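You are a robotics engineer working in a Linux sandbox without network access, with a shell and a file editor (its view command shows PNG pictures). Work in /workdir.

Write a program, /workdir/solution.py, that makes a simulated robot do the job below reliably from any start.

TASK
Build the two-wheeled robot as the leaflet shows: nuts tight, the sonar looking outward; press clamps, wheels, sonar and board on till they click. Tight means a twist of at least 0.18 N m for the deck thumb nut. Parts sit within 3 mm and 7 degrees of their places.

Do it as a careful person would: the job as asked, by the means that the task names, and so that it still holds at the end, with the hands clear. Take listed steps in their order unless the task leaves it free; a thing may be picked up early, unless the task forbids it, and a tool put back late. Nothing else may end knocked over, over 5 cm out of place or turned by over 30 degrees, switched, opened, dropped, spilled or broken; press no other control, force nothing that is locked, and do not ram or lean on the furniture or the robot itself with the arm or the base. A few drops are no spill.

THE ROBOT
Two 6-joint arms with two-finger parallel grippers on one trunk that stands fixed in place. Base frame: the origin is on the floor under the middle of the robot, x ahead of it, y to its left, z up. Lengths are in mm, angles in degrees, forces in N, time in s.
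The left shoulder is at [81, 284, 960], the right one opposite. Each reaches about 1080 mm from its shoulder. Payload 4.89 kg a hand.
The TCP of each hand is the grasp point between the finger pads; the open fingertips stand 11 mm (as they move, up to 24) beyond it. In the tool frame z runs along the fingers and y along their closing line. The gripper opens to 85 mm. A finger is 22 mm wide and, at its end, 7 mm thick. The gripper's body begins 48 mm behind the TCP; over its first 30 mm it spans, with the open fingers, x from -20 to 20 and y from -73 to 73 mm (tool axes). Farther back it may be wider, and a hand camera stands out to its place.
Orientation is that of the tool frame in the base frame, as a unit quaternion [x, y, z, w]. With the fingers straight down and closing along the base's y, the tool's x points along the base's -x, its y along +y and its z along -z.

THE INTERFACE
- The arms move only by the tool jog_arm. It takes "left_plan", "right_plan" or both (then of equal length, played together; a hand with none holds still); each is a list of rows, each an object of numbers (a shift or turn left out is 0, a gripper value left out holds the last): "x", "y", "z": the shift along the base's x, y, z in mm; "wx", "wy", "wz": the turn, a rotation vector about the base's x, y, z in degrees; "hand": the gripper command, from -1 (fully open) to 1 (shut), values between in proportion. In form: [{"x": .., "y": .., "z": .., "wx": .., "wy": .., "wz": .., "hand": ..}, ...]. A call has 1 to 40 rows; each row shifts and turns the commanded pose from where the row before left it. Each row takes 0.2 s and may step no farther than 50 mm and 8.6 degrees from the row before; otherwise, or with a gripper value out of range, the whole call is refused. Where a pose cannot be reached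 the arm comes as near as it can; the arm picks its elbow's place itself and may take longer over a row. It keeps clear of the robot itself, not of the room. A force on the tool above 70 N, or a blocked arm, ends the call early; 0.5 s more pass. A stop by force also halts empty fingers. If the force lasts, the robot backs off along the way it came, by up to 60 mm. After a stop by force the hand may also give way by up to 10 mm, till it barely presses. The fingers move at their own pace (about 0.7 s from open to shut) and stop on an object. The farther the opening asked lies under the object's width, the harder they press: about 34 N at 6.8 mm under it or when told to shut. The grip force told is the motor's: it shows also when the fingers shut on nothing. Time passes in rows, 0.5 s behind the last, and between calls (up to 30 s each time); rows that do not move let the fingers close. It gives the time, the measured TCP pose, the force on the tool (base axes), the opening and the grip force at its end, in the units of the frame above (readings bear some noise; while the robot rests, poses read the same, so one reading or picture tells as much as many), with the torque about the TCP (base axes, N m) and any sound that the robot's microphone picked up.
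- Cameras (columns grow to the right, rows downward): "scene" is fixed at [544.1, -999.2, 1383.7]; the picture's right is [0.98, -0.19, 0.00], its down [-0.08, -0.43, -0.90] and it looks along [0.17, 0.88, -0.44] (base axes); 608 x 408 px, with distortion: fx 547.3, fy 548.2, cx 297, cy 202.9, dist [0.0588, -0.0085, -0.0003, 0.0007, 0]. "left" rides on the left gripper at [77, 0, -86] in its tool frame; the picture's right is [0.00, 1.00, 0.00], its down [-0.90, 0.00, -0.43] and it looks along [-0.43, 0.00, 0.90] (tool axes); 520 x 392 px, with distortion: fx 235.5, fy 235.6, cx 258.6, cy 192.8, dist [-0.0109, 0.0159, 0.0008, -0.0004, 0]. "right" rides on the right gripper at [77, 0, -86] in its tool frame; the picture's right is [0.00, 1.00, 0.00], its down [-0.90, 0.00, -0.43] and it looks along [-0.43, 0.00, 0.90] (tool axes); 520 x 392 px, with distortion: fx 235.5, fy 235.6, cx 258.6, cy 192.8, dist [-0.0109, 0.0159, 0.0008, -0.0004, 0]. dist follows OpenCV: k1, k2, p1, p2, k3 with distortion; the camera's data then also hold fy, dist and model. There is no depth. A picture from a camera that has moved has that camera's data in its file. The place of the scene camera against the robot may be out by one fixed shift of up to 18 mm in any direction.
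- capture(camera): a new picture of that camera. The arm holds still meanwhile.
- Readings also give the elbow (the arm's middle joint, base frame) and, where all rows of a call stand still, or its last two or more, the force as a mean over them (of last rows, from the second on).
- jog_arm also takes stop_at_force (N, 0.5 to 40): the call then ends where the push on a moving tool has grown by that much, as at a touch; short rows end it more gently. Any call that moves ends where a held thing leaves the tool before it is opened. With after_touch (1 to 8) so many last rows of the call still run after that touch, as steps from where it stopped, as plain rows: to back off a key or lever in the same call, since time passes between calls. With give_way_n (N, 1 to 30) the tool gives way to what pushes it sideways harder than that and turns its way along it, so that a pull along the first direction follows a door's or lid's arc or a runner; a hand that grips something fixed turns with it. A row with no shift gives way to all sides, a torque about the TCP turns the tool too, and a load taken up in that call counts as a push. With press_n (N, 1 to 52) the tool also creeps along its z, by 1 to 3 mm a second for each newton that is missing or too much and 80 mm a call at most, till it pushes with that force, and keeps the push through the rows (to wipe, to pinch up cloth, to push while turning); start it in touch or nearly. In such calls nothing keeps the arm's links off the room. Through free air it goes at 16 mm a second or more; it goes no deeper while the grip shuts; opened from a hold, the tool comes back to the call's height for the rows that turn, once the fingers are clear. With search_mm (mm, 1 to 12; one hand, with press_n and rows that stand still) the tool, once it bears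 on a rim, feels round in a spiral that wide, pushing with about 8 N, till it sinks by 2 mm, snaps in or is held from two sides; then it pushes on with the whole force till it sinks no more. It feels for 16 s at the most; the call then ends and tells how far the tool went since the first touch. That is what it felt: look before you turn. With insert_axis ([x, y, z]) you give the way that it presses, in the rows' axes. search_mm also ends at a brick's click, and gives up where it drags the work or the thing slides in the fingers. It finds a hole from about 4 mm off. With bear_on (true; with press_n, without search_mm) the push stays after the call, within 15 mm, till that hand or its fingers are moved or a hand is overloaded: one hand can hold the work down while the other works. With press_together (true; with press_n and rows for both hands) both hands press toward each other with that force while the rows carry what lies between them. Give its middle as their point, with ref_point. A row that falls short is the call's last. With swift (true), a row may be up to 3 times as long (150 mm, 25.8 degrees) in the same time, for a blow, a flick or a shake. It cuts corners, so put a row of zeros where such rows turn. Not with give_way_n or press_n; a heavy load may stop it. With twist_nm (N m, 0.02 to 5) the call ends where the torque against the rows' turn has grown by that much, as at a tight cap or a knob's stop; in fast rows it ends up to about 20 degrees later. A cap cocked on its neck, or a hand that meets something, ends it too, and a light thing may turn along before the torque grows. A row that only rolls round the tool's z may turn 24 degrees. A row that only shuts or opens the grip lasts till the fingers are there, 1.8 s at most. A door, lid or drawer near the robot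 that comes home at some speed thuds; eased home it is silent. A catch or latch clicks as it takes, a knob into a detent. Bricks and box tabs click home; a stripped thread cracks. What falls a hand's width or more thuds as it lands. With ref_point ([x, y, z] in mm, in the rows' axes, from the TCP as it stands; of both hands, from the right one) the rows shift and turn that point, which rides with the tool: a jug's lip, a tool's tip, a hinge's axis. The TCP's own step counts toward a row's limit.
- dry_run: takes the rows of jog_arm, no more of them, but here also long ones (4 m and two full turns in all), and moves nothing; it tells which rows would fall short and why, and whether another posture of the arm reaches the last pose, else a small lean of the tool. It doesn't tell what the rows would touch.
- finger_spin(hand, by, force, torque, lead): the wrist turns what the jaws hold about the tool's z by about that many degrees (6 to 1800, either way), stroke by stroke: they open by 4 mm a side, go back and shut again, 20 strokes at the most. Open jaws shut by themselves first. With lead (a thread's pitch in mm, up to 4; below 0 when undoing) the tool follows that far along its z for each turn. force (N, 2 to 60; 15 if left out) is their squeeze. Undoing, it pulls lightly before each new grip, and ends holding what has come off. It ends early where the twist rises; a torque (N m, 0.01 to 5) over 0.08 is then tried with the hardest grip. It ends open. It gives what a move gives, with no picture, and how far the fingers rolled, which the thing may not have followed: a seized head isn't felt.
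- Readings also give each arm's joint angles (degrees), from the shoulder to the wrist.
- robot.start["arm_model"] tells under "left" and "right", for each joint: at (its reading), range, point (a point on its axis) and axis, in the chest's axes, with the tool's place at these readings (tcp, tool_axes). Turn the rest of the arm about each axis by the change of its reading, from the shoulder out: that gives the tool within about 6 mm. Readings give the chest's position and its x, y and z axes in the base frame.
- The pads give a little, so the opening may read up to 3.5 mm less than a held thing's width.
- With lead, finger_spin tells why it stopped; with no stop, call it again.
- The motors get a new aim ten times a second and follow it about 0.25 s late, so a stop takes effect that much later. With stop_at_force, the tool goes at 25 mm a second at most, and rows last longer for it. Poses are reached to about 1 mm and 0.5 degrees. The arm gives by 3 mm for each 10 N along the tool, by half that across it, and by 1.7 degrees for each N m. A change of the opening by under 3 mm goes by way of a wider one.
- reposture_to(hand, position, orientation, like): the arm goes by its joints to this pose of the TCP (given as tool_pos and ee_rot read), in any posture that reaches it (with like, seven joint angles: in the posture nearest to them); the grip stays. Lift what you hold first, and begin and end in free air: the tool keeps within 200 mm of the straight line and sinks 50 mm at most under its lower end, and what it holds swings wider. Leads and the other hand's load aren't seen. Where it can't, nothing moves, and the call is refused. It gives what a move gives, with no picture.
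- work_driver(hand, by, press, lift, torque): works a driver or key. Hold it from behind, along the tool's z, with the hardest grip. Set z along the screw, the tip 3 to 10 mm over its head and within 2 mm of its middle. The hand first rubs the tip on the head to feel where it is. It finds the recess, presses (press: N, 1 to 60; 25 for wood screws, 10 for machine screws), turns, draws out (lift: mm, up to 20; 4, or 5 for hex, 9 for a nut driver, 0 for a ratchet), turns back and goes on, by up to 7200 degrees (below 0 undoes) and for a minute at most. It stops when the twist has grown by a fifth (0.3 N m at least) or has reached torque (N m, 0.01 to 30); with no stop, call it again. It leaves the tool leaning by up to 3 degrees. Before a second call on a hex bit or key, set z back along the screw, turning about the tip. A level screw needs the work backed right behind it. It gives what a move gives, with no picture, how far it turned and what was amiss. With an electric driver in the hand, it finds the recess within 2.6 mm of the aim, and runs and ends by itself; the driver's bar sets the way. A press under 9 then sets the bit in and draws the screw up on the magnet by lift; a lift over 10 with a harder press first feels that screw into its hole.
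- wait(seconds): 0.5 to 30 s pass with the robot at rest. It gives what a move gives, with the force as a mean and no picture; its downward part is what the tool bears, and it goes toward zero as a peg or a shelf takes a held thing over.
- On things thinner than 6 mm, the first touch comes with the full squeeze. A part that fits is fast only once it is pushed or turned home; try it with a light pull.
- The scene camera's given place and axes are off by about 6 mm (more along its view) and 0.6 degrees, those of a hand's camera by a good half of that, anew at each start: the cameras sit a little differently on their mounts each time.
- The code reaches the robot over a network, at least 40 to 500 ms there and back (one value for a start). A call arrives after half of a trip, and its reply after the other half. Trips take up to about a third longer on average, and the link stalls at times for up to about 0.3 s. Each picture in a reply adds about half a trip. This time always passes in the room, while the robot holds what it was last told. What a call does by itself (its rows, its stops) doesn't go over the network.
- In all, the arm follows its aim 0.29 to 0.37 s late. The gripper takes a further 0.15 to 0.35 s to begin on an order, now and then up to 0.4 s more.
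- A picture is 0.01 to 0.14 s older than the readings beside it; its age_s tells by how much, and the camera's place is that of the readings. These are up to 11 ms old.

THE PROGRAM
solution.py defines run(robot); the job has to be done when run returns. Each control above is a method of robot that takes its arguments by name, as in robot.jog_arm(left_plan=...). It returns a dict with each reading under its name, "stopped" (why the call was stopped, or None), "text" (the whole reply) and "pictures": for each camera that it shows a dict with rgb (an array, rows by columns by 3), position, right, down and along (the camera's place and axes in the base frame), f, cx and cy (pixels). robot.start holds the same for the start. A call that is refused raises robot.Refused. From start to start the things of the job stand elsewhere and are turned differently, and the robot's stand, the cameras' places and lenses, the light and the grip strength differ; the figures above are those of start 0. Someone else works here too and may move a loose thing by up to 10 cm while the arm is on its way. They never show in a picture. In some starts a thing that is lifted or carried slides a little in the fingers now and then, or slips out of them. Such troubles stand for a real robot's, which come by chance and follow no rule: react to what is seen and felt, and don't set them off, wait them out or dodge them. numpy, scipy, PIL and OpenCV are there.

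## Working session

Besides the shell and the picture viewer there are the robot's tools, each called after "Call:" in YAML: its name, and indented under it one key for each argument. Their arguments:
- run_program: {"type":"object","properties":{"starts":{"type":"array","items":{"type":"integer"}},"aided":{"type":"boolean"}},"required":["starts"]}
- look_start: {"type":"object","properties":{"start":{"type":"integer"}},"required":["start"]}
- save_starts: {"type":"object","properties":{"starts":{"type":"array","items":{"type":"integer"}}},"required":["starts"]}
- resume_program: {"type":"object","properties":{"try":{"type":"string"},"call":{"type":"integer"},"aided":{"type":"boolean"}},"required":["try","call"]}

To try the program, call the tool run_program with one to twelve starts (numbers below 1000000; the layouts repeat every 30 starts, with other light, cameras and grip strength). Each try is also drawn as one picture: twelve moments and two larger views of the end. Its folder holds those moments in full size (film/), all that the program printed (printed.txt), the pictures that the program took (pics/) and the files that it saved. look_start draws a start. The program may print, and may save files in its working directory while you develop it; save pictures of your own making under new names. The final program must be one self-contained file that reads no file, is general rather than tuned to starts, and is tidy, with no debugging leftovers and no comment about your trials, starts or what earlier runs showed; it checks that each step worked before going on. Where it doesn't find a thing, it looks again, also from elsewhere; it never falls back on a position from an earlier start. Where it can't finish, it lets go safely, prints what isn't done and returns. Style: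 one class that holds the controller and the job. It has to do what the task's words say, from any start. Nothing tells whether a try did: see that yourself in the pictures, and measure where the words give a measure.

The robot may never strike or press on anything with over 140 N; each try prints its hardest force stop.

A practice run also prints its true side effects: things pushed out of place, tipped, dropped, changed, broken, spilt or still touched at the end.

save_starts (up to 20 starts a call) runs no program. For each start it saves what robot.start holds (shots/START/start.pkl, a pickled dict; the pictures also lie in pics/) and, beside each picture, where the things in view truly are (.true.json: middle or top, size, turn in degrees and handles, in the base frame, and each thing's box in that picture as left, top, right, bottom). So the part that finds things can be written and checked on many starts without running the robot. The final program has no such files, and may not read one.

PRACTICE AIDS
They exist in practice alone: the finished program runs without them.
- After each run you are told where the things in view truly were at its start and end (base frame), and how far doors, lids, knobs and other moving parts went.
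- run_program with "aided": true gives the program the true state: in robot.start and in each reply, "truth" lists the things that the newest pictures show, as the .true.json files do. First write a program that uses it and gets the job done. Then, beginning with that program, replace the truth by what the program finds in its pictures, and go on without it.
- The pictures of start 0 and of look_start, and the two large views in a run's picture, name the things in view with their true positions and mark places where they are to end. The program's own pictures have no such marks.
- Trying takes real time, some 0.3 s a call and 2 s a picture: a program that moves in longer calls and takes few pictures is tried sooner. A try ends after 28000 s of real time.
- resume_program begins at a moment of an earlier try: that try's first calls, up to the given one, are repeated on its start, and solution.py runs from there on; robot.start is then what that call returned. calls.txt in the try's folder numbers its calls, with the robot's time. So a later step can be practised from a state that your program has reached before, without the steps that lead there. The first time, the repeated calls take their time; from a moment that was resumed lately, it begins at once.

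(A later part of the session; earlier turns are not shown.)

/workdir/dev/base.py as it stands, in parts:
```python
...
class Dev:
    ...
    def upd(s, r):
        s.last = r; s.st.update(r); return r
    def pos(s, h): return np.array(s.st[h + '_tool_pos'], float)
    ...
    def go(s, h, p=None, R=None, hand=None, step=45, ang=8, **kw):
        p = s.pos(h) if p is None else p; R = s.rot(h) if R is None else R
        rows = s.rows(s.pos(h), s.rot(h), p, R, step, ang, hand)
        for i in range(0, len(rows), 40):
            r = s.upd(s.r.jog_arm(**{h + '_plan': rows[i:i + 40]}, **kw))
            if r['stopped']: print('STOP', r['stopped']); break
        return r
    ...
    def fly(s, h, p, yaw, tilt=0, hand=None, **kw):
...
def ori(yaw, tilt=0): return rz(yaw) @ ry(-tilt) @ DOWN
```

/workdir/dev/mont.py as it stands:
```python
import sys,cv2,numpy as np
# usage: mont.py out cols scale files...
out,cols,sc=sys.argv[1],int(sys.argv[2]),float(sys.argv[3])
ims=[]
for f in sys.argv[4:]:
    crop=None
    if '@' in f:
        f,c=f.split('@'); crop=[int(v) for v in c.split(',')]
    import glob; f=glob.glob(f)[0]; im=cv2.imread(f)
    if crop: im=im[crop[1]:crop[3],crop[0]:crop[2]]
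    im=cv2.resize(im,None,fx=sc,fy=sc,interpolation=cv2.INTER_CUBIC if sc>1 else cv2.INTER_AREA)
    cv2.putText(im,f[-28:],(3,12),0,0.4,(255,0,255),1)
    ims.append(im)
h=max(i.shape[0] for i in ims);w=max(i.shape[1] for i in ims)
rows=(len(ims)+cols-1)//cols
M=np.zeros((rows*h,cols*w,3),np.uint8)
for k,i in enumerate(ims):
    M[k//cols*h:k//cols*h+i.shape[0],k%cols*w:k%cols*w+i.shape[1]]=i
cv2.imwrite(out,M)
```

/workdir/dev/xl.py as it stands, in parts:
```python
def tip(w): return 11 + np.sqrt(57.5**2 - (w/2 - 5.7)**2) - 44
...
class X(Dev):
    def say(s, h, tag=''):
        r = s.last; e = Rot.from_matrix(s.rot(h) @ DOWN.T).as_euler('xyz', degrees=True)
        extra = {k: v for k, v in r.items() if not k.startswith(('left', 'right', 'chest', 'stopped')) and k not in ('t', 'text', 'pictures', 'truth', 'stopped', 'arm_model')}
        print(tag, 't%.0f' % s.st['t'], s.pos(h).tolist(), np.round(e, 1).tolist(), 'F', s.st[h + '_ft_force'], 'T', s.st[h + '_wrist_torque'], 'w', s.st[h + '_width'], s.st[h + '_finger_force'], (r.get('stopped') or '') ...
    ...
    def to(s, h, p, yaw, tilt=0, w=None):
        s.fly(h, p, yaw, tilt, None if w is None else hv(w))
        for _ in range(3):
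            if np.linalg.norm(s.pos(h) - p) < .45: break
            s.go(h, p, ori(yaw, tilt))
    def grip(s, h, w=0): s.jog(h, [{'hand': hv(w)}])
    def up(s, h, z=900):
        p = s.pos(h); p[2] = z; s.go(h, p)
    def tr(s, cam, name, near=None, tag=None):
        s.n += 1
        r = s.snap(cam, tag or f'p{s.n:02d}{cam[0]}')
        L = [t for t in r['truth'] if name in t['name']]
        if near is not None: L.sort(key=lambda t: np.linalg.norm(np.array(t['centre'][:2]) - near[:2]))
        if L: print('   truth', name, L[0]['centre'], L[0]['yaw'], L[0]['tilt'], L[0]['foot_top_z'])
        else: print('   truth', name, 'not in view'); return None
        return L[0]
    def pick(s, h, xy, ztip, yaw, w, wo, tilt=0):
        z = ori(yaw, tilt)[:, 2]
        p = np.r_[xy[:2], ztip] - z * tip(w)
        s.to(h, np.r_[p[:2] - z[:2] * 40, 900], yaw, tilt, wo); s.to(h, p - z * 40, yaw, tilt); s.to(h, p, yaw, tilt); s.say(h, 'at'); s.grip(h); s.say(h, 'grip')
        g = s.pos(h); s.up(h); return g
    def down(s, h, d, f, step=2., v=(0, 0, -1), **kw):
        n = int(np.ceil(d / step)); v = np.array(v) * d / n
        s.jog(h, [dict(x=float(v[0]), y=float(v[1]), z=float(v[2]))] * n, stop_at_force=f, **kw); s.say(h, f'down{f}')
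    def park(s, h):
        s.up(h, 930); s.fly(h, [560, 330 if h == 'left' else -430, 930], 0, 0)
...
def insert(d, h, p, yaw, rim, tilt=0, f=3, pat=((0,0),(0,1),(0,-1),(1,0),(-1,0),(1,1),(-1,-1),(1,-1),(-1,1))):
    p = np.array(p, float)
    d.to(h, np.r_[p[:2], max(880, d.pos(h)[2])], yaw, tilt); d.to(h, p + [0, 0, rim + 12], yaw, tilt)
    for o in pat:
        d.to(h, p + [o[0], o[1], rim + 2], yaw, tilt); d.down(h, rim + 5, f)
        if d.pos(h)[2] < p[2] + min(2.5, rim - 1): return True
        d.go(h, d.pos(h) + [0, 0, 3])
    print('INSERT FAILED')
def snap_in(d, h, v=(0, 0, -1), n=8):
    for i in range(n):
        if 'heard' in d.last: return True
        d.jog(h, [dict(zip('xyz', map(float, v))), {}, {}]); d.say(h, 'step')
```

Call:
run_program:
  starts: [1021]
  aided: true

```text
start 1021: the program ran to its end; ended at 520 s after 383 calls; force stops 1, the hardest at 70 N; side effects: none; picture: runs/017_start1021/film.png
truly, at the start (base frame, mm): robot chassis middle [729.0, -119.0, 770.0], turned -90.0 degrees; drive motor middle [625.0, 98.0, 754.0], turned -96.0 degrees; deck pillar middle [774.0, 314.0, 756.0], turned 65.0 degrees; drive motor middle [625.0, -258.0, 754.0], turned -87.0 degrees; deck pillar middle [588.0, -461.0, 756.0], turned 126.0 degrees; battery pack middle [528.0, 171.0, 750.0], turned 88.0 degrees; top deck middle [563.0, -44.0, 746.0], turned 48.0 degrees; motor clamp middle [684.0, 205.0, 758.0], turned -134.0 degrees; motor clamp middle [700.0, -375.0, 758.0], turned 130.0 degrees; drive wheel middle [625.0, 215.0, 770.0], turned 72.0 degrees; drive wheel middle [625.0, -375.0, 770.0], turned 69.0 degrees; deck thumb nut middle [594.0, 175.0, 751.0], turned 90.0 degrees; deck thumb nut middle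 [739.0, -437.0, 747.0], turned -155.0 degrees; control board middle [923.0, -387.0, 749.0], turned -6.0 degrees; sonar head middle [534.0, -318.0, 747.0], turned -90.0 degrees; first robot tray middle [690.0, 145.0, 747.0], turned -90.0 degrees
truly, at the end (base frame, mm): robot chassis middle [768.0, -57.0, 770.0], turned -175.0 degrees; drive motor middle [625.0, 98.0, 754.0], turned -93.0 degrees; deck pillar middle [764.0, -22.0, 768.0], turned -20.0 degrees; drive motor middle [627.0, -263.0, 754.0], turned 10.0 degrees; deck pillar middle [773.0, -121.0, 768.0], turned 41.0 degrees; battery pack middle [528.0, 171.0, 750.0], turned 88.0 degrees; top deck middle [769.0, -72.0, 790.0], turned 5.0 degrees; motor clamp middle [684.0, 205.0, 758.0], turned -134.0 degrees; motor clamp middle [701.0, -380.0, 758.0], turned 129.0 degrees; drive wheel middle [627.0, 216.0, 770.0], turned 72.0 degrees; drive wheel middle [626.0, -379.0, 770.0], turned 5.0 degrees; deck thumb nut middle [704.0, -62.0, 747.0], turned -53.0 degrees; deck thumb nut middle [774.0, -121.0, 801.0], turned 19.0 degrees; control board middle [836.0, -64.0, 762.0], turned -88.0 degrees; sonar head middle [762.0, 15.0, 773.0], turned -175.0 degrees; second robot tray middle [692.0, -310.0, 747.0], turned -91.0 degrees
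in row 5 (right hand): the force on the tool changed {'stops so far': '1, the hardest at 70 N'}
down3 t478 [795.5, -55.5, 828.7] [-0.2, -0.2, 0.0] F [0.1, 0.4, 0.8] T [-0.02, -0.05, 0.01] w 18.0 25.4 stopped in row 5 (right hand): the force on the tool changed {'stops so far': '1, the hardest at 70 N'}
down3 t484 [795.6, -54.8, 829.0] [0.1, 0.2, 0.0] F [-0.4, 0.6, -0.1] T [-0.03, 0.01, -0.01] w 18.0 25.2 stopped in row 4 (right hand): the force on the tool changed {'stops so far': '1, the hardest at 70 N'}
down3 t489 [795.0, -55.7, 829.1] [0.1, 0.3, 0.0] F [0.6, -0.8, 1.3] T [-0.03, 0.02, -0.04] w 18.0 24.8 stopped in row 4 (right hand): the force on the tool changed {'stops so far': '1, the hardest at 70 N'}
down3 t495 [795.8, -57.1, 829.9] [0.1, 0.2, 0.0] F [0.3, 1.0, 0.4] T [-0.02, 0.01, 0.02] w 18.0 25.0 stopped in row 3 (right hand): the force on the tool changed {'stops so far': '1, the hardest at 70 N'}
down3 t500 [793.8, -54.0, 829.3] [-0.2, -0.1, 0.0] F [-0.5, -0.1, -0.2] T [0.03, 0.01, 0.01] w 18.0 24.5 stopped in row 4 (right hand): the force on the tool changed {'stops so far': '1, the hardest at 70 N'}
INSERT FAILED
   truth board [795.0, -54.0, 808.0] -90.0 0 [798.0, 817.0]
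step t503 [794.0, -54.0, 831.7] [-0.2, -0.1, 0.0] F [0.0, -0.2, -1.0] T [-0.01, -0.01, 0.02] w 18.0 24.4  {'stops so far': '1, the hardest at 70 N'}
step t504 [793.3, -54.8, 830.8] [-0.2, -0.2, 0.0] F [0.6, -0.4, 0.5] T [-0.05, 0.0, -0.02] w 18.0 24.5  {'stops so far': '1, the hardest at 70 N'}
step t506 [793.3, -54.7, 830.7] [-0.2, -0.1, 0.0] F [-0.1, 1.4, 0.0] T [0.01, 0.01, 0.02] w 18.0 24.6  {'stops so far': '1, the hardest at 70 N'}
step t507 [794.2, -54.3, 829.8] [-0.2, -0.2, 0.0] F [0.2, 0.2, 2.1] T [-0.04, -0.04, 0.01] w 18.0 25.2  {'stops so far': '1, the hardest at 70 N'}
step t508 [794.2, -54.4, 829.3] [-0.2, -0.2, 0.0] F [0.8, -0.5, 2.2] T [0.02, 0.0, 0.05] w 18.0 24.8  {'stops so far': '1, the hardest at 70 N'}
step t510 [794.6, -54.4, 828.2] [-0.2, -0.2, 0.0] F [0.7, 1.0, 2.3] T [-0.03, 0.0, 0.01] w 18.0 24.8  {'stops so far': '1, the hardest at 70 N'}
step t511 [794.1, -54.9, 827.8] [-0.2, -0.2, 0.0] F [0.2, 0.6, 2.7] T [-0.08, 0.02, 0.0] w 18.0 25.2  {'stops so far': '1, the hardest at 70 N'}
step t512 [793.9, -54.8, 827.9] [-0.3, -0.1, 0.0] F [-0.3, 0.4, 4.8] T [-0.08, 0.0, 0.01] w 18.0 24.6  {'stops so far': '1, the hardest at 70 N'}
   truth board [795.0, -55.0, 803.0] -90.0 0 [793.0, 812.0]
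   truth chassis [768.0, -57.0, 770.0] -175.0 0 [740.0, 800.0]
```

```bash
cd /workdir; cut -c1-420 runs/017_start1021/printed.txt | sed 's/stopped in row/sir/; s/the force on the tool change.//' | head -75
```

```text
   truth sonar [534.0, -318.0, 747.0] -90.0 90 [740.0, 754.0]
at t19 [517.5, -318.3, 765.5] [0.4, -40.2, -0.4] F [0.0, -0.4, 1.5] T [-0.01, 0.0, 0.0] w 62.6 0.2  
grip t21 [517.4, -318.4, 765.5] [0.3, -40.1, -0.2] F [0.3, 0.8, -0.3] T [0.0, -0.02, -0.02] w 46.1 24.5  
   truth sonar [535.0, -318.0, 879.0] -90.0 90 [871.0, 886.0]
   truth sonar [618.0, -199.0, 905.0] -89.0 1 [887.0, 922.0]
down3 t40 [675.9, -119.5, 792.5] [0.2, 49.5, 0.2] F [0.0, 0.1, -1.3] T [0.04, 0.02, -0.03] w 46.1 24.6 sir 6 (right hand):  
down3 t47 [675.4, -117.5, 791.9] [0.3, 50.3, 0.2] F [-0.3, 0.5, 0.2] T [-0.03, 0.02, -0.06] w 46.1 24.2 sir 5 (right hand):  
down3 t53 [676.1, -119.2, 792.4] [0.2, 50.2, 0.2] F [0.0, -0.2, 0.5] T [-0.02, 0.02, 0.04] w 46.1 24.7 sir 5 (right hand):  
down3 t60 [677.2, -117.8, 792.6] [0.2, 50.1, 0.2] F [0.6, 0.6, -0.7] T [0.01, -0.01, 0.0] w 46.1 24.7 sir 5 (right hand):  
down3 t64 [674.8, -118.9, 791.9] [0.2, 50.1, 0.2] F [0.1, -1.2, 0.0] T [0.0, 0.0, -0.03] w 46.1 24.5 sir 5 (right hand):  
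down3 t71 [676.5, -116.9, 792.3] [0.4, 50.1, 0.3] F [0.7, -0.7, 0.6] T [0.02, 0.01, -0.03] w 46.1 24.9 sir 5 (right hand):  
down3 t78 [674.5, -120.5, 792.4] [-0.2, 50.3, -0.1] F [-0.3, -0.4, -0.7] T [-0.01, -0.06, -0.02] w 46.1 24.8 sir 6 (right hand):  
down3 t84 [678.0, -119.2, 791.4] [-0.1, 50.3, -0.4] F [0.3, 0.4, -1.3] T [-0.03, -0.02, 0.0] w 46.1 25.2 sir 6 (right hand):  
down3 t91 [673.9, -118.0, 792.2] [-0.6, 49.8, -0.8] F [-0.8, -0.2, -0.3] T [0.0, 0.01, -0.04] w 46.1 24.7 sir 6 (right hand):  
INSERT FAILED
   truth sonar [655.0, -118.0, 778.0] -90.0 1 [760.0, 796.0]
step t94 [674.5, -118.7, 793.8] [-0.6, 49.8, -0.8] F [0.5, 0.2, -1.0] T [0.02, 0.02, 0.0] w 46.1 24.5  
step t95 [674.5, -118.7, 792.5] [-0.6, 49.8, -0.8] F [0.5, -0.4, -0.2] T [0.02, -0.02, 0.0] w 46.1 24.3  
step t96 [675.1, -118.0, 792.8] [-0.8, 49.8, -0.9] F [-0.5, 0.1, -0.9] T [0.01, 0.03, 0.03] w 46.1 24.3  
step t98 [675.3, -118.0, 791.8] [-0.6, 49.9, -0.8] F [0.2, -0.3, 2.4] T [-0.02, 0.04, 0.05] w 46.1 24.6  
step t99 [675.0, -118.4, 791.5] [-0.5, 49.9, -0.7] F [0.1, 1.2, 5.0] T [-0.02, 0.07, -0.03] w 46.1 25.0  
step t101 [674.6, -118.4, 790.9] [-0.6, 49.9, -0.8] F [0.4, 1.1, 5.0] T [-0.02, 0.06, -0.01] w 46.1 24.9  
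step t102 [674.7, -118.4, 790.4] [-0.6, 50.1, -0.8] F [-1.2, 0.4, 6.4] T [-0.01, 0.16, 0.03] w 46.1 24.3  
step t103 [674.8, -118.5, 790.1] [-0.6, 50.1, -0.8] F [-0.4, -0.4, 7.8] T [0.01, 0.16, 0.0] w 46.1 24.8  
   truth sonar [656.0, -119.0, 773.0] -90.0 1 [756.0, 791.0]
   truth sonar [656.0, -119.0, 773.0] -90.0 1 [756.0, 791.0]
   truth chassis [728.0, -118.0, 770.0] -90.0 0 [740.0, 800.0]
   truth pillar [588.0, -461.0, 756.0] 126.0 0 [740.0, 772.0]
at t125 [588.1, -460.8, 782.7] [0.2, -0.3, -0.0] F [-0.8, 0.9, 0.9] T [0.02, 0.02, -0.01] w 36.0 0.1  
grip t126 [587.9, -460.9, 782.7] [0.2, -0.3, -0.0] F [0.0, -0.2, 0.4] T [0.0, 0.02, 0.02] w 15.5 24.6  
   truth pillar [588.0, -462.0, 874.0] 126.0 0 [858.0, 890.0]
down3 t145 [791.7, -117.9, 794.8] [0.3, -0.2, -0.0] F [-0.7, -0.2, 0.6] T [-0.02, -0.01, -0.01] w 15.5 24.7 sir 27 (right hand): 
   truth pillar [792.0, -118.0, 768.0] 125.0 0 [752.0, 784.0]
   truth chassis [728.0, -118.0, 770.0] -90.0 0 [740.0, 800.0]
   truth pillar [774.0, 314.0, 756.0] 65.0 0 [740.0, 772.0]
at t168 [773.7, 313.4, 782.1] [0.0, 0.1, 0.0] F [0.5, 0.0, -0.3] T [0.0, -0.02, 0.0] w 36.4 0.1  
grip t169 [773.8, 313.5, 782.3] [0.0, 0.1, 0.0] F [-0.4, 0.3, 0.5] T [-0.01, -0.06, 0.0] w 15.9 24.5  
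   truth pillar [775.0, 313.0, 874.0] 65.0 1 [858.0, 891.0]
down3 t190 [692.9, -117.8, 794.2] [0.1, 0.1, 0.0] F [1.2, 0.7, 0.4] T [-0.01, -0.01, -0.02] w 15.9 25.1 sir 27 (left hand):  
   truth pillar [693.0, -118.0, 768.0] 65.0 0 [752.0, 784.0]
   truth chassis [729.0, -118.0, 770.0] -90.0 0 [740.0, 800.0]
   truth top deck [563.0, -44.0, 746.0] 48.0 0 [740.0, 752.0]
at t213 [563.3, -43.5, 767.8] [-0.1, 0.3, -42.1] F [0.0, 0.5, 0.5] T [0.03, 0.02, 0.03] w 54.1 0.0  
grip t215 [563.4, -43.6, 767.9] [0.0, 0.3, -42.2] F [-0.3, 0.4, 0.2] T [-0.03, -0.05, -0.01] w 38.9 24.9  
   truth top deck [563.0, -43.0, 878.0] 48.0 0 [872.0, 885.0]
down3 t230 [741.6, -119.6, 828.1] [-0.1, -0.2, 0.1] F [-0.1, 0.3, 1.0] T [0.03, 0.0, 0.03] w 38.6 25.2 sir 3 (right hand):  
down3 t236 [741.9, -115.8, 827.8] [-0.1, -0.2, 0.1] F [0.7, 1.2, 0.5] T [0.02, 0.04, -0.03] w 38.6 24.7 sir 4 (right hand):  
down3 t242 [741.3, -119.4, 827.5] [-0.0, -0.1, 0.1] F [0.0, 0.4, 0.3] T [0.0, 0.05, -0.03] w 38.6 24.7 sir 3 (right hand):  
down3 t250 [743.2, -117.3, 811.8] [-0.2, 0.0, 0.1] F [-0.7, 0.3, 0.3] T [0.03, 0.02, 0.0] w 38.6 24.5 sir 11 (right hand): 
   truth top deck [743.0, -117.0, 790.0] 90.0 0 [784.0, 796.0]
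   truth chassis [728.0, -118.0, 770.0] -90.0 0 [740.0, 800.0]
   truth nut [739.0, -437.0, 747.0] -155.0 0 [740.0, 754.0]
STOP sir 1 (right hand): the force on the tool passed its limit at 70 N (the readings are from after the stop); the commanded pose is now the measured one
at t271 [739.7, -436.5, 771.9] [0.1, -0.1, -0.1] F [-4.1, 8.6, 26.2] T [0.78, 0.16, 0.14] w 45.4 8.1  {'stops so far': '1, the hardest at 70 N'}
grip t273 [740.8, -436.8, 773.5] [-0.3, -0.3, -0.5] F [-2.1, 10.3, 29.4] T [0.55, 0.07, 0.0] w 25.7 24.8  {'stops so far': '1, the hardest at 70 N'}
   truth nut [737.0, -443.0, 858.0] -157.0 1 [851.0, 866.0]
down3 t286 [791.0, -118.2, 832.2] [0.1, 0.0, -0.2] F [0.4, 0.8, -0.8] T [0.0, -0.06, -0.01] w 25.7 24.9 sir 5 (right hand):  {'stops so far': '1, the hardest at 70 N'}
   truth nut [790.0, -118.0, 806.0] -157.0 0 [799.0, 813.0]
spin t343 [790.4, -116.8, 831.9] [0.4, 0.2, 8.5] F [-0.1, 0.3, 0.2] T [-0.01, -0.01, 0.03] w 0.0 19.6 the grip shut on nothing {'stops so far': '1, the hardest at 70 N', 'fingers rolled': 524.0, 'strokes': 5}
   truth nut [789.0, -114.0, 801.0] 34.0 0 [794.0, 808.0]
   truth chassis [768.0, -53.0, 770.0] -160.0 0 [740.0, 800.0]
spin t346 [790.4, -116.8, 831.9] [0.4, 0.2, 8.5] F [0.1, 0.2, -0.2] T [0.02, 0.01, 0.01] w 0.0 19.2 the jaws are shut, and hold nothing {'stops so far': '1, the hardest at 70 N', 'fingers rolled': 0.0, 'strokes': 0}
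   truth nut [789.0, -114.0, 801.0] 34.0 0 [794.0, 808.0]
   truth chassis [768.0, -53.0, 770.0] -160.0 0 [740.0, 800.0]
spin t349 [790.4, -116.8, 831.9] [0.4, 0.2, 8.5] F [0.4, 0.6, -0.5] T [-0.03, 0.02, 0.01] w 0.0 18.9 the jaws are shut, and hold nothing {'stops so far': '1, the hardest at 70 N', 'fingers rolled': 0.0, 'strokes': 0}
   truth nut [789.0, -114.0, 801.0] 34.0 0 [794.0, 808.0]
   truth chassis [768.0, -53.0, 770.0] -160.0 0 [740.0, 800.0]
   truth chassis [768.0, -53.0, 770.0] -160.0 0 [740.0, 800.0]
   truth nut [594.0, 175.0, 751.0] 90.0 0 [744.0, 758.0]
at t370 [594.2, 174.8, 772.4] [-0.1, 0.3, -0.0] F [-0.5, 0.8, 0.0] T [-0.02, 0.02, -0.03] w 39.9 0.1  {'stops so far': '1, the hardest at 70 N'}
grip t371 [594.5, 175.1, 772.5] [0.0, 0.0, 0.0] F [-0.6, 1.4, -0.4] T [0.01, -0.03, 0.04] w 25.9 24.2  {'stops so far': '1, the hardest at 70 N'}
   truth nut [591.0, 176.0, 877.0] 90.0 0 [870.0, 885.0]
down3 t385 [733.4, -52.5, 814.8] [0.0, 0.0, 0.0] F [0.1, -1.9, -0.1] T [0.0, 0.01, -0.01] w 25.9 24.4  {'stops so far': '1, the hardest at 70 N'}
   truth nut [732.0, -53.0, 793.0] 90.0 0 [786.0, 800.0]
spin t408 [734.1, -51.1, 811.3] [-0.2, 0.2, 0.3] F [0.3, -0.3, -0.1] T [-0.01, 0.03, 0.01] w 0.0 20.1 the grip shut on nothing {'stops so far': '1, the hardest at 70 N', 'fingers rolled': 180.0, 'strokes': 2}
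```

```bash
cd /workdir; cat > dev/x8.py <<'E'
def run(robot):
    d = X(robot); C = np.array([729.2, -118.5, 740]); h = 'right'; d.park('left')
    def seat(X, Y=0, Z=0): return C + [-X, -Y, Z]
    def again(): 
        t = d.tr(h, 'chassis')
        if np.linalg.norm(C[:2] - t['centre'][:2]) > 1.2: C[:2] = t['centre'][:2]
    def find(name, near):
        d.fly(h, [near[0], near[1], 900], 0, 0); t = d.tr(h, name, d.pos(h)); near = t['centre']; d.fly(h, [near[0], near[1], 830], 0, 0); t = d.tr(h, name, d.pos(h)); return np.array(t['centre']), t['yaw']
    m, _ = find('sonar', [530, -318]); m = m + [-6, 0, 5.7]
    z = ori(0, 40)[:, 2]
    d.pick(h, m + z * 4.5, m[2] + z[2] * 4.5, 0, 46, 62, 40); d.tr(h, 'sonar')
    d.fly(h, [640, -200, 920], 0, -50); t = d.tr(h, 'sonar'); off = d.pos(h) - t['centre']; z = ori(0, -50)[:, 2]
    insert(d, h, seat(68.2 + 4.2, 0, 16 + 17.5) + off, 0, 7, -50, 6); d.tr(h, 'sonar'); snap_in(d, h); d.tr(h, 'sonar')
    d.grip(h, 60); d.go(h, d.pos(h) + [10, 0, 60]); d.up(h); d.fly(h, [700, -118, 900], 0, 0); d.tr(h, 'sonar'); again()
    d.to(h, seat(67, 0, 85), 0, 0, 0); d.down(h, 20, 3); snap_in(d, h, n=10); d.tr(h, 'sonar'); d.up(h); d.grip(h, 60)
    for h, near, Xs in (('right', [588, -461], -64), ('left', [774, 314], 36)):
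        m, _ = find('pillar', near); g = d.pick(h, m, m[2] + 2, 0, 16, 36)
        insert(d, h, seat(Xs, 0, 28 + g[2] - m[2]), 0, 48); d.grip(h, 30); d.up(h); again(); d.park(h)
    h = 'right'
    m, yaw = find('top deck', [563, -44]); g = d.pick(h, m, 746, yaw - 90, 38.5, 54)
    insert(d, h, seat(-14, 0, 50 + g[2] - m[2]), 0, 16); d.tr(h, 'top deck'); d.grip(h, 52); d.up(h); again()
    for h, o, sg, near, Xs in (('right', 'left', 1, [739, -437], -64), ('left', 'right', -1, [594, 175], 36)):
        m, _ = find('nut', near); g = d.pick(h, m, m[2] - 3, 90, 25.6, 40); d.tr(h, 'nut', d.pos(h)); d.park(h)
        z = ori(-sg * 90, 42)[:, 2]; p = C + [0, sg * 46, 21] - z * tip(27)
        d.to(o, p - z * 130, -sg * 90, 42, 44); d.to(o, p - z * 30, -sg * 90, 42); d.to(o, p, -sg * 90, 42); d.grip(o); d.say(o, 'hold')
        p = seat(Xs, 0, 67 + g[2] - m[2]); d.to(h, np.r_[p[:2] - [0, sg * 60], 900], sg * 45); d.to(h, p + [0, 0, 3], sg * 45); d.down(h, 16, 3); d.tr(h, 'nut', d.pos(h))
        for i in range(7):
            d.upd(robot.finger_spin(hand=h, by=360, lead=2, torque=0.25)); d.say(h, 'spin'); d.tr(h, 'nut', d.pos(h))
            if d.last['stopped']: print(d.last['text']); break
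        d.up(h); again(); d.park(h); d.grip(o, 44); d.go(o, d.pos(o) - z * 100); d.park(o)
    h = 'right'
    m, yaw = find('board', [900, -387]); g = d.pick(h, m, 751, yaw + 90, 18, 32); d.tr(h, 'board')
    insert(d, h, seat(-14, 0, 49 + 9.5 + g[2] - m[2]), 0, 7); d.tr(h, 'board'); snap_in(d, h); d.tr(h, 'board'); d.grip(h, 30); d.up(h); again(); d.park(h)
E
cat dev/base.py dev/xl.py dev/x8.py > solution.py; cat > dev/pr.sh <<'E'
#!/bin/bash
f=$(ls -d runs/*${1}* | tail -1); cut -c1-420 $f/printed.txt | sed "s/stopped in row/sir/; s/the force on the tool change.//; s/ T \[[^]]*\]//; s/(right hand)://; s/(left hand)://" | grep -v '^\(at\|grip\) '
E
chmod +x dev/pr.sh
```

```text
(no output)
```

Call:
run_program:
  starts: [1021]
  aided: true

```text
start 1021: the program ran to its end; ended at 850 s after 348 calls; force stops 0; side effects: none; picture: runs/018_start1021/film.png
truly, at the start (base frame, mm): robot chassis middle [729.0, -119.0, 770.0], turned -90.0 degrees; drive motor middle [625.0, 98.0, 754.0], turned -96.0 degrees; deck pillar middle [774.0, 314.0, 756.0], turned 65.0 degrees; drive motor middle [625.0, -258.0, 754.0], turned -87.0 degrees; deck pillar middle [588.0, -461.0, 756.0], turned 126.0 degrees; battery pack middle [528.0, 171.0, 750.0], turned 88.0 degrees; top deck middle [563.0, -44.0, 746.0], turned 48.0 degrees; motor clamp middle [684.0, 205.0, 758.0], turned -134.0 degrees; motor clamp middle [700.0, -375.0, 758.0], turned 130.0 degrees; drive wheel middle [625.0, 215.0, 770.0], turned 72.0 degrees; drive wheel middle [625.0, -375.0, 770.0], turned 69.0 degrees; deck thumb nut middle [594.0, 175.0, 751.0], turned 90.0 degrees; deck thumb nut middle [739.0, -437.0, 747.0], turned -155.0 degrees; control board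 middle [923.0, -387.0, 749.0], turned -6.0 degrees; sonar head middle [534.0, -318.0, 747.0], turned -90.0 degrees; first robot tray middle [690.0, 145.0, 747.0], turned -90.0 degrees
truly, at the end (base frame, mm): robot chassis middle [730.0, -118.0, 770.0], turned -90.0 degrees; drive motor middle [625.0, 98.0, 754.0], turned 165.0 degrees; deck pillar middle [693.0, -119.0, 768.0], turned 65.0 degrees; drive motor middle [625.0, -258.0, 754.0], turned -87.0 degrees; deck pillar middle [793.0, -118.0, 768.0], turned 125.0 degrees; battery pack middle [528.0, 171.0, 750.0], turned 88.0 degrees; top deck middle [584.0, -48.0, 746.0], turned 47.0 degrees; motor clamp middle [684.0, 205.0, 758.0], turned -134.0 degrees; motor clamp middle [700.0, -375.0, 758.0], turned 130.0 degrees; drive wheel middle [625.0, 215.0, 770.0], turned 71.0 degrees; drive wheel middle [625.0, -375.0, 770.0], turned 69.0 degrees; deck thumb nut middle [694.0, -118.0, 796.0], turned 172.0 degrees; deck thumb nut middle [794.0, -119.0, 796.0], turned 160.0 degrees; control board middle [751.0, -120.0, 766.0], turned -101.0 degrees; sonar head middle [658.0, -118.0, 770.0], turned -91.0 degrees; second robot tray middle [690.0, -305.0, 747.0], turned -90.0 degrees
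olled': 360.0, 'strokes': 4}
   truth nut [694.0, -118.0, 799.0] -47.0 0 [792.0, 806.0]
spin t664 [693.6, -118.2, 824.1] [-0.3, 1.1, -45.3] F [0.3, 0.3, 0.8] T [0.0, -0.01, 0.02] w 38.8 0.1  {'fingers rolled': 360.0, 'strokes': 4}
   truth nut [694.0, -118.0, 798.0] -48.0 0 [791.0, 805.0]
spin t695 [694.0, -118.8, 823.6] [-0.5, 1.3, -45.3] F [-0.3, -0.9, 0.2] T [0.04, -0.01, 0.0] w 39.1 0.0  {'fingers rolled': 360.0, 'strokes': 4}
   truth nut [694.0, -118.0, 797.0] -48.0 0 [790.0, 804.0]
spin t725 [693.6, -118.6, 823.1] [-0.5, 1.4, -45.9] F [-1.6, 0.1, -0.2] T [-0.06, 0.0, 0.02] w 39.2 0.0  {'fingers rolled': 360.0, 'strokes': 4}
   truth nut [693.0, -119.0, 796.0] -49.0 0 [789.0, 803.0]
spin t780 [694.4, -118.2, 822.2] [-0.6, 1.6, -45.7] F [0.6, 0.0, 1.2] T [0.01, 0.0, -0.02] w 40.0 0.1  {'fingers rolled': 360.0, 'strokes': 7}
   truth nut [694.0, -118.0, 796.0] 172.0 0 [789.0, 803.0]
   truth chassis [730.0, -118.0, 770.0] -90.0 0 [740.0, 800.0]
   truth board [923.0, -387.0, 749.0] -6.0 0 [740.0, 759.0]
   truth board [923.0, -387.0, 749.0] -6.0 0 [740.0, 759.0]
at t814 [922.4, -386.9, 775.0] [0.1, 0.1, 83.8] F [0.0, -0.6, -0.1] T [0.03, -0.02, 0.02] w 31.9 0.1  
grip t815 [922.4, -387.0, 775.0] [-0.0, 0.2, 84.3] F [-0.1, 0.2, -0.6] T [0.01, 0.01, 0.01] w 17.8 24.8  
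   truth board [924.0, -385.0, 873.0] -6.0 0 [864.0, 883.0]
down3 t832 [744.1, -117.4, 821.5] [0.0, -0.2, -0.1] F [0.2, 0.0, -0.4] T [-0.04, 0.0, 0.04] w 17.8 24.3  
   truth board [744.0, -118.0, 796.0] -90.0 0 [786.0, 805.0]
step t834 [743.4, -118.2, 820.7] [0.0, -0.2, -0.1] F [0.3, -0.3, -0.6] T [-0.01, -0.01, -0.03] w 17.8 25.0  
step t836 [743.8, -117.6, 819.6] [0.0, -0.2, -0.1] F [0.4, 0.4, -0.3] T [0.0, 0.04, -0.03] w 17.8 24.3  
step t837 [743.9, -117.6, 817.4] [0.0, -0.2, -0.1] F [0.1, -0.5, -0.4] T [-0.03, -0.03, -0.01] w 17.8 24.6  
step t838 [743.4, -118.4, 817.6] [0.0, -0.2, -0.1] F [-0.4, 0.9, -1.0] T [-0.01, 0.0, 0.02] w 17.8 25.1  
step t840 [743.1, -116.9, 816.5] [0.0, -0.2, -0.1] F [0.6, -0.3, 0.5] T [-0.01, 0.03, -0.03] w 17.8 25.2  
step t841 [743.9, -117.7, 815.6] [0.0, -0.2, -0.1] F [-0.7, 0.8, 0.0] T [-0.01, 0.01, 0.01] w 17.8 25.1  
step t842 [744.0, -117.7, 814.5] [0.0, -0.2, -0.1] F [0.2, -0.6, -0.5] T [0.02, -0.04, -0.01] w 17.8 25.0  
step t844 [743.9, -117.6, 813.4] [0.0, -0.2, -0.1] F [-0.6, -1.0, 0.1] T [-0.04, 0.02, 0.03] w 17.8 24.9  
   truth board [744.0, -118.0, 788.0] -90.0 0 [778.0, 797.0]
   truth chassis [730.0, -118.0, 770.0] -90.0 0 [740.0, 800.0]
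```

```bash
cd /workdir; dev/pr.sh 018_ | grep -v '^\(left\|right\|chest\)' | head -90
```

```text
   truth sonar [534.0, -318.0, 747.0] -90.0 90 [740.0, 754.0]
   truth sonar [534.0, -318.0, 747.0] -90.0 90 [740.0, 754.0]
   truth sonar [537.0, -318.0, 879.0] -90.0 90 [872.0, 886.0]
   truth sonar [618.0, -199.0, 904.0] -90.0 1 [887.0, 922.0]
down6 t42 [676.0, -119.2, 791.4] [-0.4, 49.8, -0.3] F [1.3, -0.7, 0.1] w 46.3 24.5 sir 6   
   truth sonar [657.0, -119.0, 774.0] -90.0 1 [756.0, 792.0]
step t44 [676.0, -119.1, 791.3] [-0.6, 49.9, -0.4] F [0.0, 0.5, 3.5] w 46.3 24.7  
step t45 [676.4, -118.5, 791.1] [-0.6, 50.1, -0.4] F [-1.9, -1.7, 5.9] w 46.3 24.6  
step t47 [676.4, -118.5, 790.6] [-0.6, 50.1, -0.4] F [-1.1, -1.4, 7.5] w 46.3 24.9  
step t48 [676.3, -118.8, 790.4] [-0.6, 50.1, -0.4] F [-1.0, 0.4, 7.9] w 46.3 24.9  
step t50 [676.5, -118.7, 787.8] [-0.6, 50.1, -0.4] F [-0.2, 0.1, 5.9] w 46.3 24.8  {'heard': 'snap'}
   truth sonar [658.0, -119.0, 771.0] -90.0 1 [753.0, 788.0]
   truth sonar [658.0, -119.0, 771.0] -90.0 1 [753.0, 788.0]
   truth chassis [730.0, -118.0, 770.0] -89.0 0 [740.0, 800.0]
down3 t64 [664.1, -119.2, 811.8] [-0.2, -0.3, 0.2] F [-0.6, -0.2, 0.4] w 0.0 20.5 sir 9   
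step t65 [663.7, -118.8, 811.4] [-0.2, -0.5, 0.2] F [1.1, 0.0, 2.3] w 0.0 14.8  
step t67 [663.2, -119.1, 811.3] [-0.1, -0.5, 0.2] F [1.6, 0.9, 4.8] w 0.0 15.4  
step t68 [663.7, -118.9, 811.1] [-0.2, -0.5, 0.2] F [0.8, 0.4, 5.9] w 0.0 15.3  
step t69 [664.1, -118.9, 810.9] [-0.2, -0.5, 0.2] F [1.3, -1.2, 6.9] w 0.0 15.2  
step t71 [664.0, -119.0, 810.3] [-0.2, -0.5, 0.2] F [-0.6, -0.8, 8.1] w 0.0 14.7  
step t72 [664.4, -119.0, 810.1] [-0.2, -0.5, 0.2] F [0.0, -1.5, 10.4] w 0.0 15.3  
step t73 [664.4, -119.3, 810.0] [0.3, -0.5, 0.2] F [0.0, 0.1, 13.7] w 0.0 14.6  
step t75 [664.3, -119.2, 810.0] [0.2, -0.6, 0.1] F [0.6, -1.5, 14.8] w 0.0 14.7  
step t76 [664.4, -119.2, 809.9] [0.2, -0.6, 0.1] F [0.6, -1.7, 17.2] w 0.0 15.1  
step t78 [664.6, -119.1, 809.9] [0.2, -0.6, 0.1] F [0.4, -2.4, 18.0] w 0.0 15.2  
   truth sonar [659.0, -119.0, 769.0] -90.0 5 [751.0, 788.0]
   truth pillar [588.0, -461.0, 756.0] 126.0 0 [740.0, 772.0]
   truth pillar [588.0, -461.0, 756.0] 126.0 0 [740.0, 772.0]
down3 t121 [792.5, -117.8, 794.4] [-0.0, -0.3, 0.1] F [-0.4, -1.0, 1.7] w 15.6 24.6 sir 27  
   truth chassis [729.0, -118.0, 770.0] -90.0 0 [740.0, 800.0]
   truth pillar [774.0, 314.0, 756.0] 65.0 0 [740.0, 772.0]
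   truth pillar [774.0, 314.0, 756.0] 65.0 0 [740.0, 772.0]
down3 t166 [693.9, -118.5, 794.9] [0.0, 0.0, 0.0] F [0.2, -0.1, 1.1] w 15.8 24.7 sir 27   
   truth chassis [730.0, -118.0, 770.0] -90.0 0 [740.0, 800.0]
   truth top deck [563.0, -44.0, 746.0] 48.0 0 [740.0, 752.0]
   truth top deck [563.0, -44.0, 746.0] 48.0 0 [740.0, 752.0]
down3 t210 [743.1, -118.3, 816.9] [-0.2, 0.1, -0.2] F [0.5, -0.8, 0.4] w 0.0 18.8  
   truth top deck [584.0, -48.0, 746.0] 47.0 0 [740.0, 752.0]
   truth chassis [730.0, -118.0, 770.0] -90.0 0 [740.0, 800.0]
   truth nut [739.0, -437.0, 747.0] -155.0 0 [740.0, 754.0]
   truth nut [739.0, -437.0, 747.0] -155.0 0 [740.0, 754.0]
   truth nut [734.0, -440.0, 882.0] -155.0 1 [875.0, 889.0]
hold t252 [729.4, -56.4, 778.5] [-0.3, -41.8, -89.8] F [0.8, -0.5, 0.0] w 27.3 24.8  
down3 t263 [794.2, -117.5, 822.8] [-0.0, 0.3, 44.6] F [-0.9, -0.8, -0.1] w 26.1 25.2 sir 6   
   truth nut [794.0, -118.0, 802.0] 160.0 0 [795.0, 809.0]
spin t283 [794.3, -117.8, 821.1] [0.3, 0.1, -135.2] F [0.5, 1.4, 0.0] w 39.4 0.1  {'fingers rolled': 360.0, 'strokes': 3}
   truth nut [794.0, -118.0, 801.0] 160.0 0 [794.0, 808.0]
spin t312 [794.0, -117.7, 819.4] [0.3, -0.2, -135.4] F [-0.1, -0.5, 1.1] w 38.8 0.0  {'fingers rolled': 360.0, 'strokes': 3}
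   truth nut [794.0, -118.0, 800.0] 159.0 0 [793.0, 807.0]
spin t341 [793.9, -118.2, 818.3] [-0.1, -0.3, -135.4] F [-0.4, 0.7, -0.3] w 39.2 0.1  {'fingers rolled': 360.0, 'strokes': 3}
   truth nut [794.0, -118.0, 799.0] 160.0 0 [792.0, 806.0]
spin t370 [794.4, -117.9, 817.5] [-0.5, -0.3, -135.6] F [-0.2, 0.2, 0.0] w 39.2 0.0  {'fingers rolled': 360.0, 'strokes': 3}
   truth nut [794.0, -118.0, 798.0] 159.0 0 [791.0, 805.0]
spin t399 [793.5, -118.5, 816.8] [-0.1, -0.3, -135.2] F [-0.2, 0.1, -0.2] w 39.2 0.1  {'fingers rolled': 360.0, 'strokes': 3}
   truth nut [794.0, -118.0, 797.0] 160.0 0 [790.0, 804.0]
spin t440 [794.3, -117.6, 816.0] [-0.2, -0.4, -135.0] F [-0.5, 0.5, 0.1] w 39.2 0.0  {'fingers rolled': 360.0, 'strokes': 4}
   truth nut [794.0, -118.0, 796.0] 167.0 0 [789.0, 803.0]
spin t479 [793.4, -118.6, 815.3] [0.2, 0.7, 14.5] F [-0.4, -0.6, 0.6] w 39.2 0.1 it turns too hard, or the strokes slip, at about 0.24 N m {'fingers rolled': 192.0, 'strokes': 4}
   truth nut [794.0, -118.0, 796.0] 160.0 0 [789.0, 803.0]
t: 478.7
fingers rolled: 192.0
strokes: 4
stopped: it turns too hard, or the strokes slip, at about 0.24 N m
   truth chassis [730.0, -118.0, 770.0] -90.0 0 [740.0, 800.0]
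   truth nut [594.0, 175.0, 751.0] 90.0 0 [744.0, 758.0]
   truth nut [594.0, 175.0, 751.0] 90.0 0 [744.0, 758.0]
   truth nut [594.0, 176.0, 877.0] 90.0 0 [870.0, 884.0]
hold t532 [729.5, -179.7, 777.8] [-0.1, -42.2, 90.1] F [-0.5, 0.5, -1.0] w 27.3 24.6  
down3 t545 [694.0, -119.4, 827.8] [-0.1, 0.2, -45.2] F [-0.2, -0.1, -0.7] w 26.0 24.8 sir 4    
   truth nut [694.0, -119.0, 805.0] -45.0 1 [798.0, 812.0]
spin t574 [693.8, -118.9, 826.3] [0.0, 0.0, -45.2] F [0.4, -0.4, 0.0] w 40.0 0.0  {'fingers rolled': 360.0, 'strokes': 4}
   truth nut [694.0, -118.0, 801.0] -48.0 0 [794.0, 808.0]
spin t604 [693.9, -118.8, 825.3] [-0.1, 0.2, -45.5] F [0.0, -0.2, 0.7] w 39.0 0.1  {'fingers rolled': 360.0, 'strokes': 4}
   truth nut [693.0, -119.0, 800.0] -48.0 0 [793.0, 807.0]
spin t635 [694.2, -118.9, 824.8] [0.1, 0.8, -45.0] F [-0.4, -0.5, 0.0] w 39.0 0.1  {'fingers rolled': 360.0, 'strokes': 4}
   truth nut [694.0, -118.0, 799.0] -47.0 0 [792.0, 806.0]
spin t664 [693.6, -118.2, 824.1] [-0.3, 1.1, -45.3] F [0.3, 0.3, 0.8] w 38.8 0.1  {'fingers rolled': 360.0, 'strokes': 4}
   truth nut [694.0, -118.0, 798.0] -48.0 0 [791.0, 805.0]
spin t695 [694.0, -118.8, 823.6] [-0.5, 1.3, -45.3] F [-0.3, -0.9, 0.2] w 39.1 0.0  {'fingers rolled': 360.0, 'strokes': 4}
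   truth nut [694.0, -118.0, 797.0] -48.0 0 [790.0, 804.0]
spin t725 [693.6, -118.6, 823.1] [-0.5, 1.4, -45.9] F [-1.6, 0.1, -0.2] w 39.2 0.0  {'fingers rolled': 360.0, 'strokes': 4}
   truth nut [693.0, -119.0, 796.0] -49.0 0 [789.0, 803.0]
spin t780 [694.4, -118.2, 822.2] [-0.6, 1.6, -45.7] F [0.6, 0.0, 1.2] w 40.0 0.1  {'fingers rolled': 360.0, 'strokes': 7}
   truth nut [694.0, -118.0, 796.0] 172.0 0 [789.0, 803.0]
   truth chassis [730.0, -118.0, 770.0] -90.0 0 [740.0, 800.0]
   truth board [923.0, -387.0, 749.0] -6.0 0 [740.0, 759.0]
   truth board [923.0, -387.0, 749.0] -6.0 0 [740.0, 759.0]
   truth board [924.0, -385.0, 873.0] -6.0 0 [864.0, 883.0]
down3 t832 [744.1, -117.4, 821.5] [0.0, -0.2, -0.1] F [0.2, 0.0, -0.4] w 17.8 24.3  
   truth board [744.0, -118.0, 796.0] -90.0 0 [786.0, 805.0]
```

```bash
cd /workdir; ls runs/007_start271/*.png | xargs -n1 basename | tr '\n' ' '; python dev/mont.py /tmp/a.png 2 2.5 runs/007_start271/chassis{0,3,5,9}.png@100,0,420,250; python - <<E
import json,glob,pickle
for s in range(30):
    th={}
    for c in ('scene','left','right'):
        for t in json.load(open(f'shots/{s}/pics/000_{c}.true.json'))['things']: th[(t['name'],tuple(t['centre']))]=t
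    print(s,'; '.join(f"{t['name'].split()[-1]} {[int(v) for v in t['centre']]} y{int(t['yaw'])} t{t['tilt']}" for k,t in sorted(th.items()) if any(w in t['name'] for w in ('chassis','tray','leaflet'))))
E
```

```text
battery0.png battery1.png battery2.png battery3.png battery4.png battery5.png battery6.png board0.png board1.png board2.png board3.png chassis0.png chassis1.png chassis10.png chassis2.png chassis3.png chassis4.png chassis5.png chassis6.png chassis7.png chassis8.png chassis9.png clamp0.png clamp1.png clamp2.png clamp3.png clamp4.png clamp5.png clamp6.png deck0.png deck1.png deck2.png deck3.png deck4.png deck5.png deck6.png film.png motor0.png motor1.png motor2.png motor3.png motor4.png motor5.png motor6.png nut0.png nut1.png nut2.png pillar0.png pillar1.png pillar2.png sonar0.png sonar1.png sonar2.png sonar3.png sonar4.png sonar5.png sonar6.png sonar7.png sonar8.png wheel0.png wheel1.png wheel2.png wheel3.png wheel4.png wheel5.png wheel6.png 0 chassis [830, 98, 770] y-74 t0; tray [800, -174, 747] y-91 t0
1 chassis [729, -119, 770] y-90 t0; tray [690, -305, 747] y-90 t0
2 chassis [678, 25, 770] y-80 t0; tray [619, -218, 747] y-92 t0
3 chassis [739, 58, 770] y-87 t0; tray [790, -155, 747] y-90 t0
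4 chassis [683, -76, 770] y-90 t0; tray [640, -305, 747] y-90 t0
5 chassis [870, 20, 770] y-90 t0; tray [840, -205, 747] y-90 t0
6 chassis [664, -83, 770] y90 t0; tray [690, -305, 747] y-90 t0
7 chassis [748, 45, 770] y-95 t0; tray [681, -203, 747] y-89 t0
8 tray [657, 325, 747] y-88 t0; chassis [547, 43, 770] y69 t0
9 tray [740, 145, 747] y-90 t0; chassis [812, -72, 770] y158 t0
10 tray [840, 245, 747] y-90 t0; chassis [879, 18, 770] y90 t0
11 chassis [831, 32, 770] y-6 t0; tray [759, -185, 747] y-89 t0
12 chassis [842, 20, 770] y-64 t0; tray [790, -205, 747] y-90 t0
13 tray [790, 95, 747] y-90 t0; chassis [812, -133, 770] y-93 t0
14 chassis [838, 58, 770] y-89 t0; tray [790, -205, 747] y-90 t0
15 tray [790, 145, 747] y-90 t0; chassis [806, -108, 770] y79 t0
16 chassis [768, 65, 770] y-130 t0; tray [740, -155, 747] y-90 t0
17 tray [698, 110, 747] y-85 t0; chassis [720, -130, 770] y-90 t0
18 chassis [800, -79, 770] y-96 t0; tray [758, -303, 747] y-89 t0
19 tray [840, 245, 747] y-90 t0; chassis [842, 55, 770] y-85 t0
20 chassis [826, -54, 770] y-84 t0; tray [796, -251, 747] y-89 t0
21 chassis [765, -28, 770] y-88 t0; tray [790, -255, 747] y-90 t0
22 chassis [865, -58, 770] y104 t0; tray [840, -255, 747] y-90 t0
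23 tray [840, 245, 747] y-90 t0; chassis [863, 7, 770] y-100 t0
24 chassis [822, 71, 770] y89 t0; tray [790, -205, 747] y-90 t0
25 chassis [834, -58, 770] y-72 t0; tray [794, -261, 747] y-89 t0
26 chassis [762, -51, 770] y-84 t0; tray [740, -255, 747] y-90 t0
27 chassis [823, -8, 770] y8 t0; tray [740, -255, 747] y-90 t0
28 chassis [741, -40, 770] y-90 t0; tray [690, -305, 747] y-78 t0
29 chassis [660, -32, 770] y146 t0; tray [695, -261, 747] y-90 t0
```

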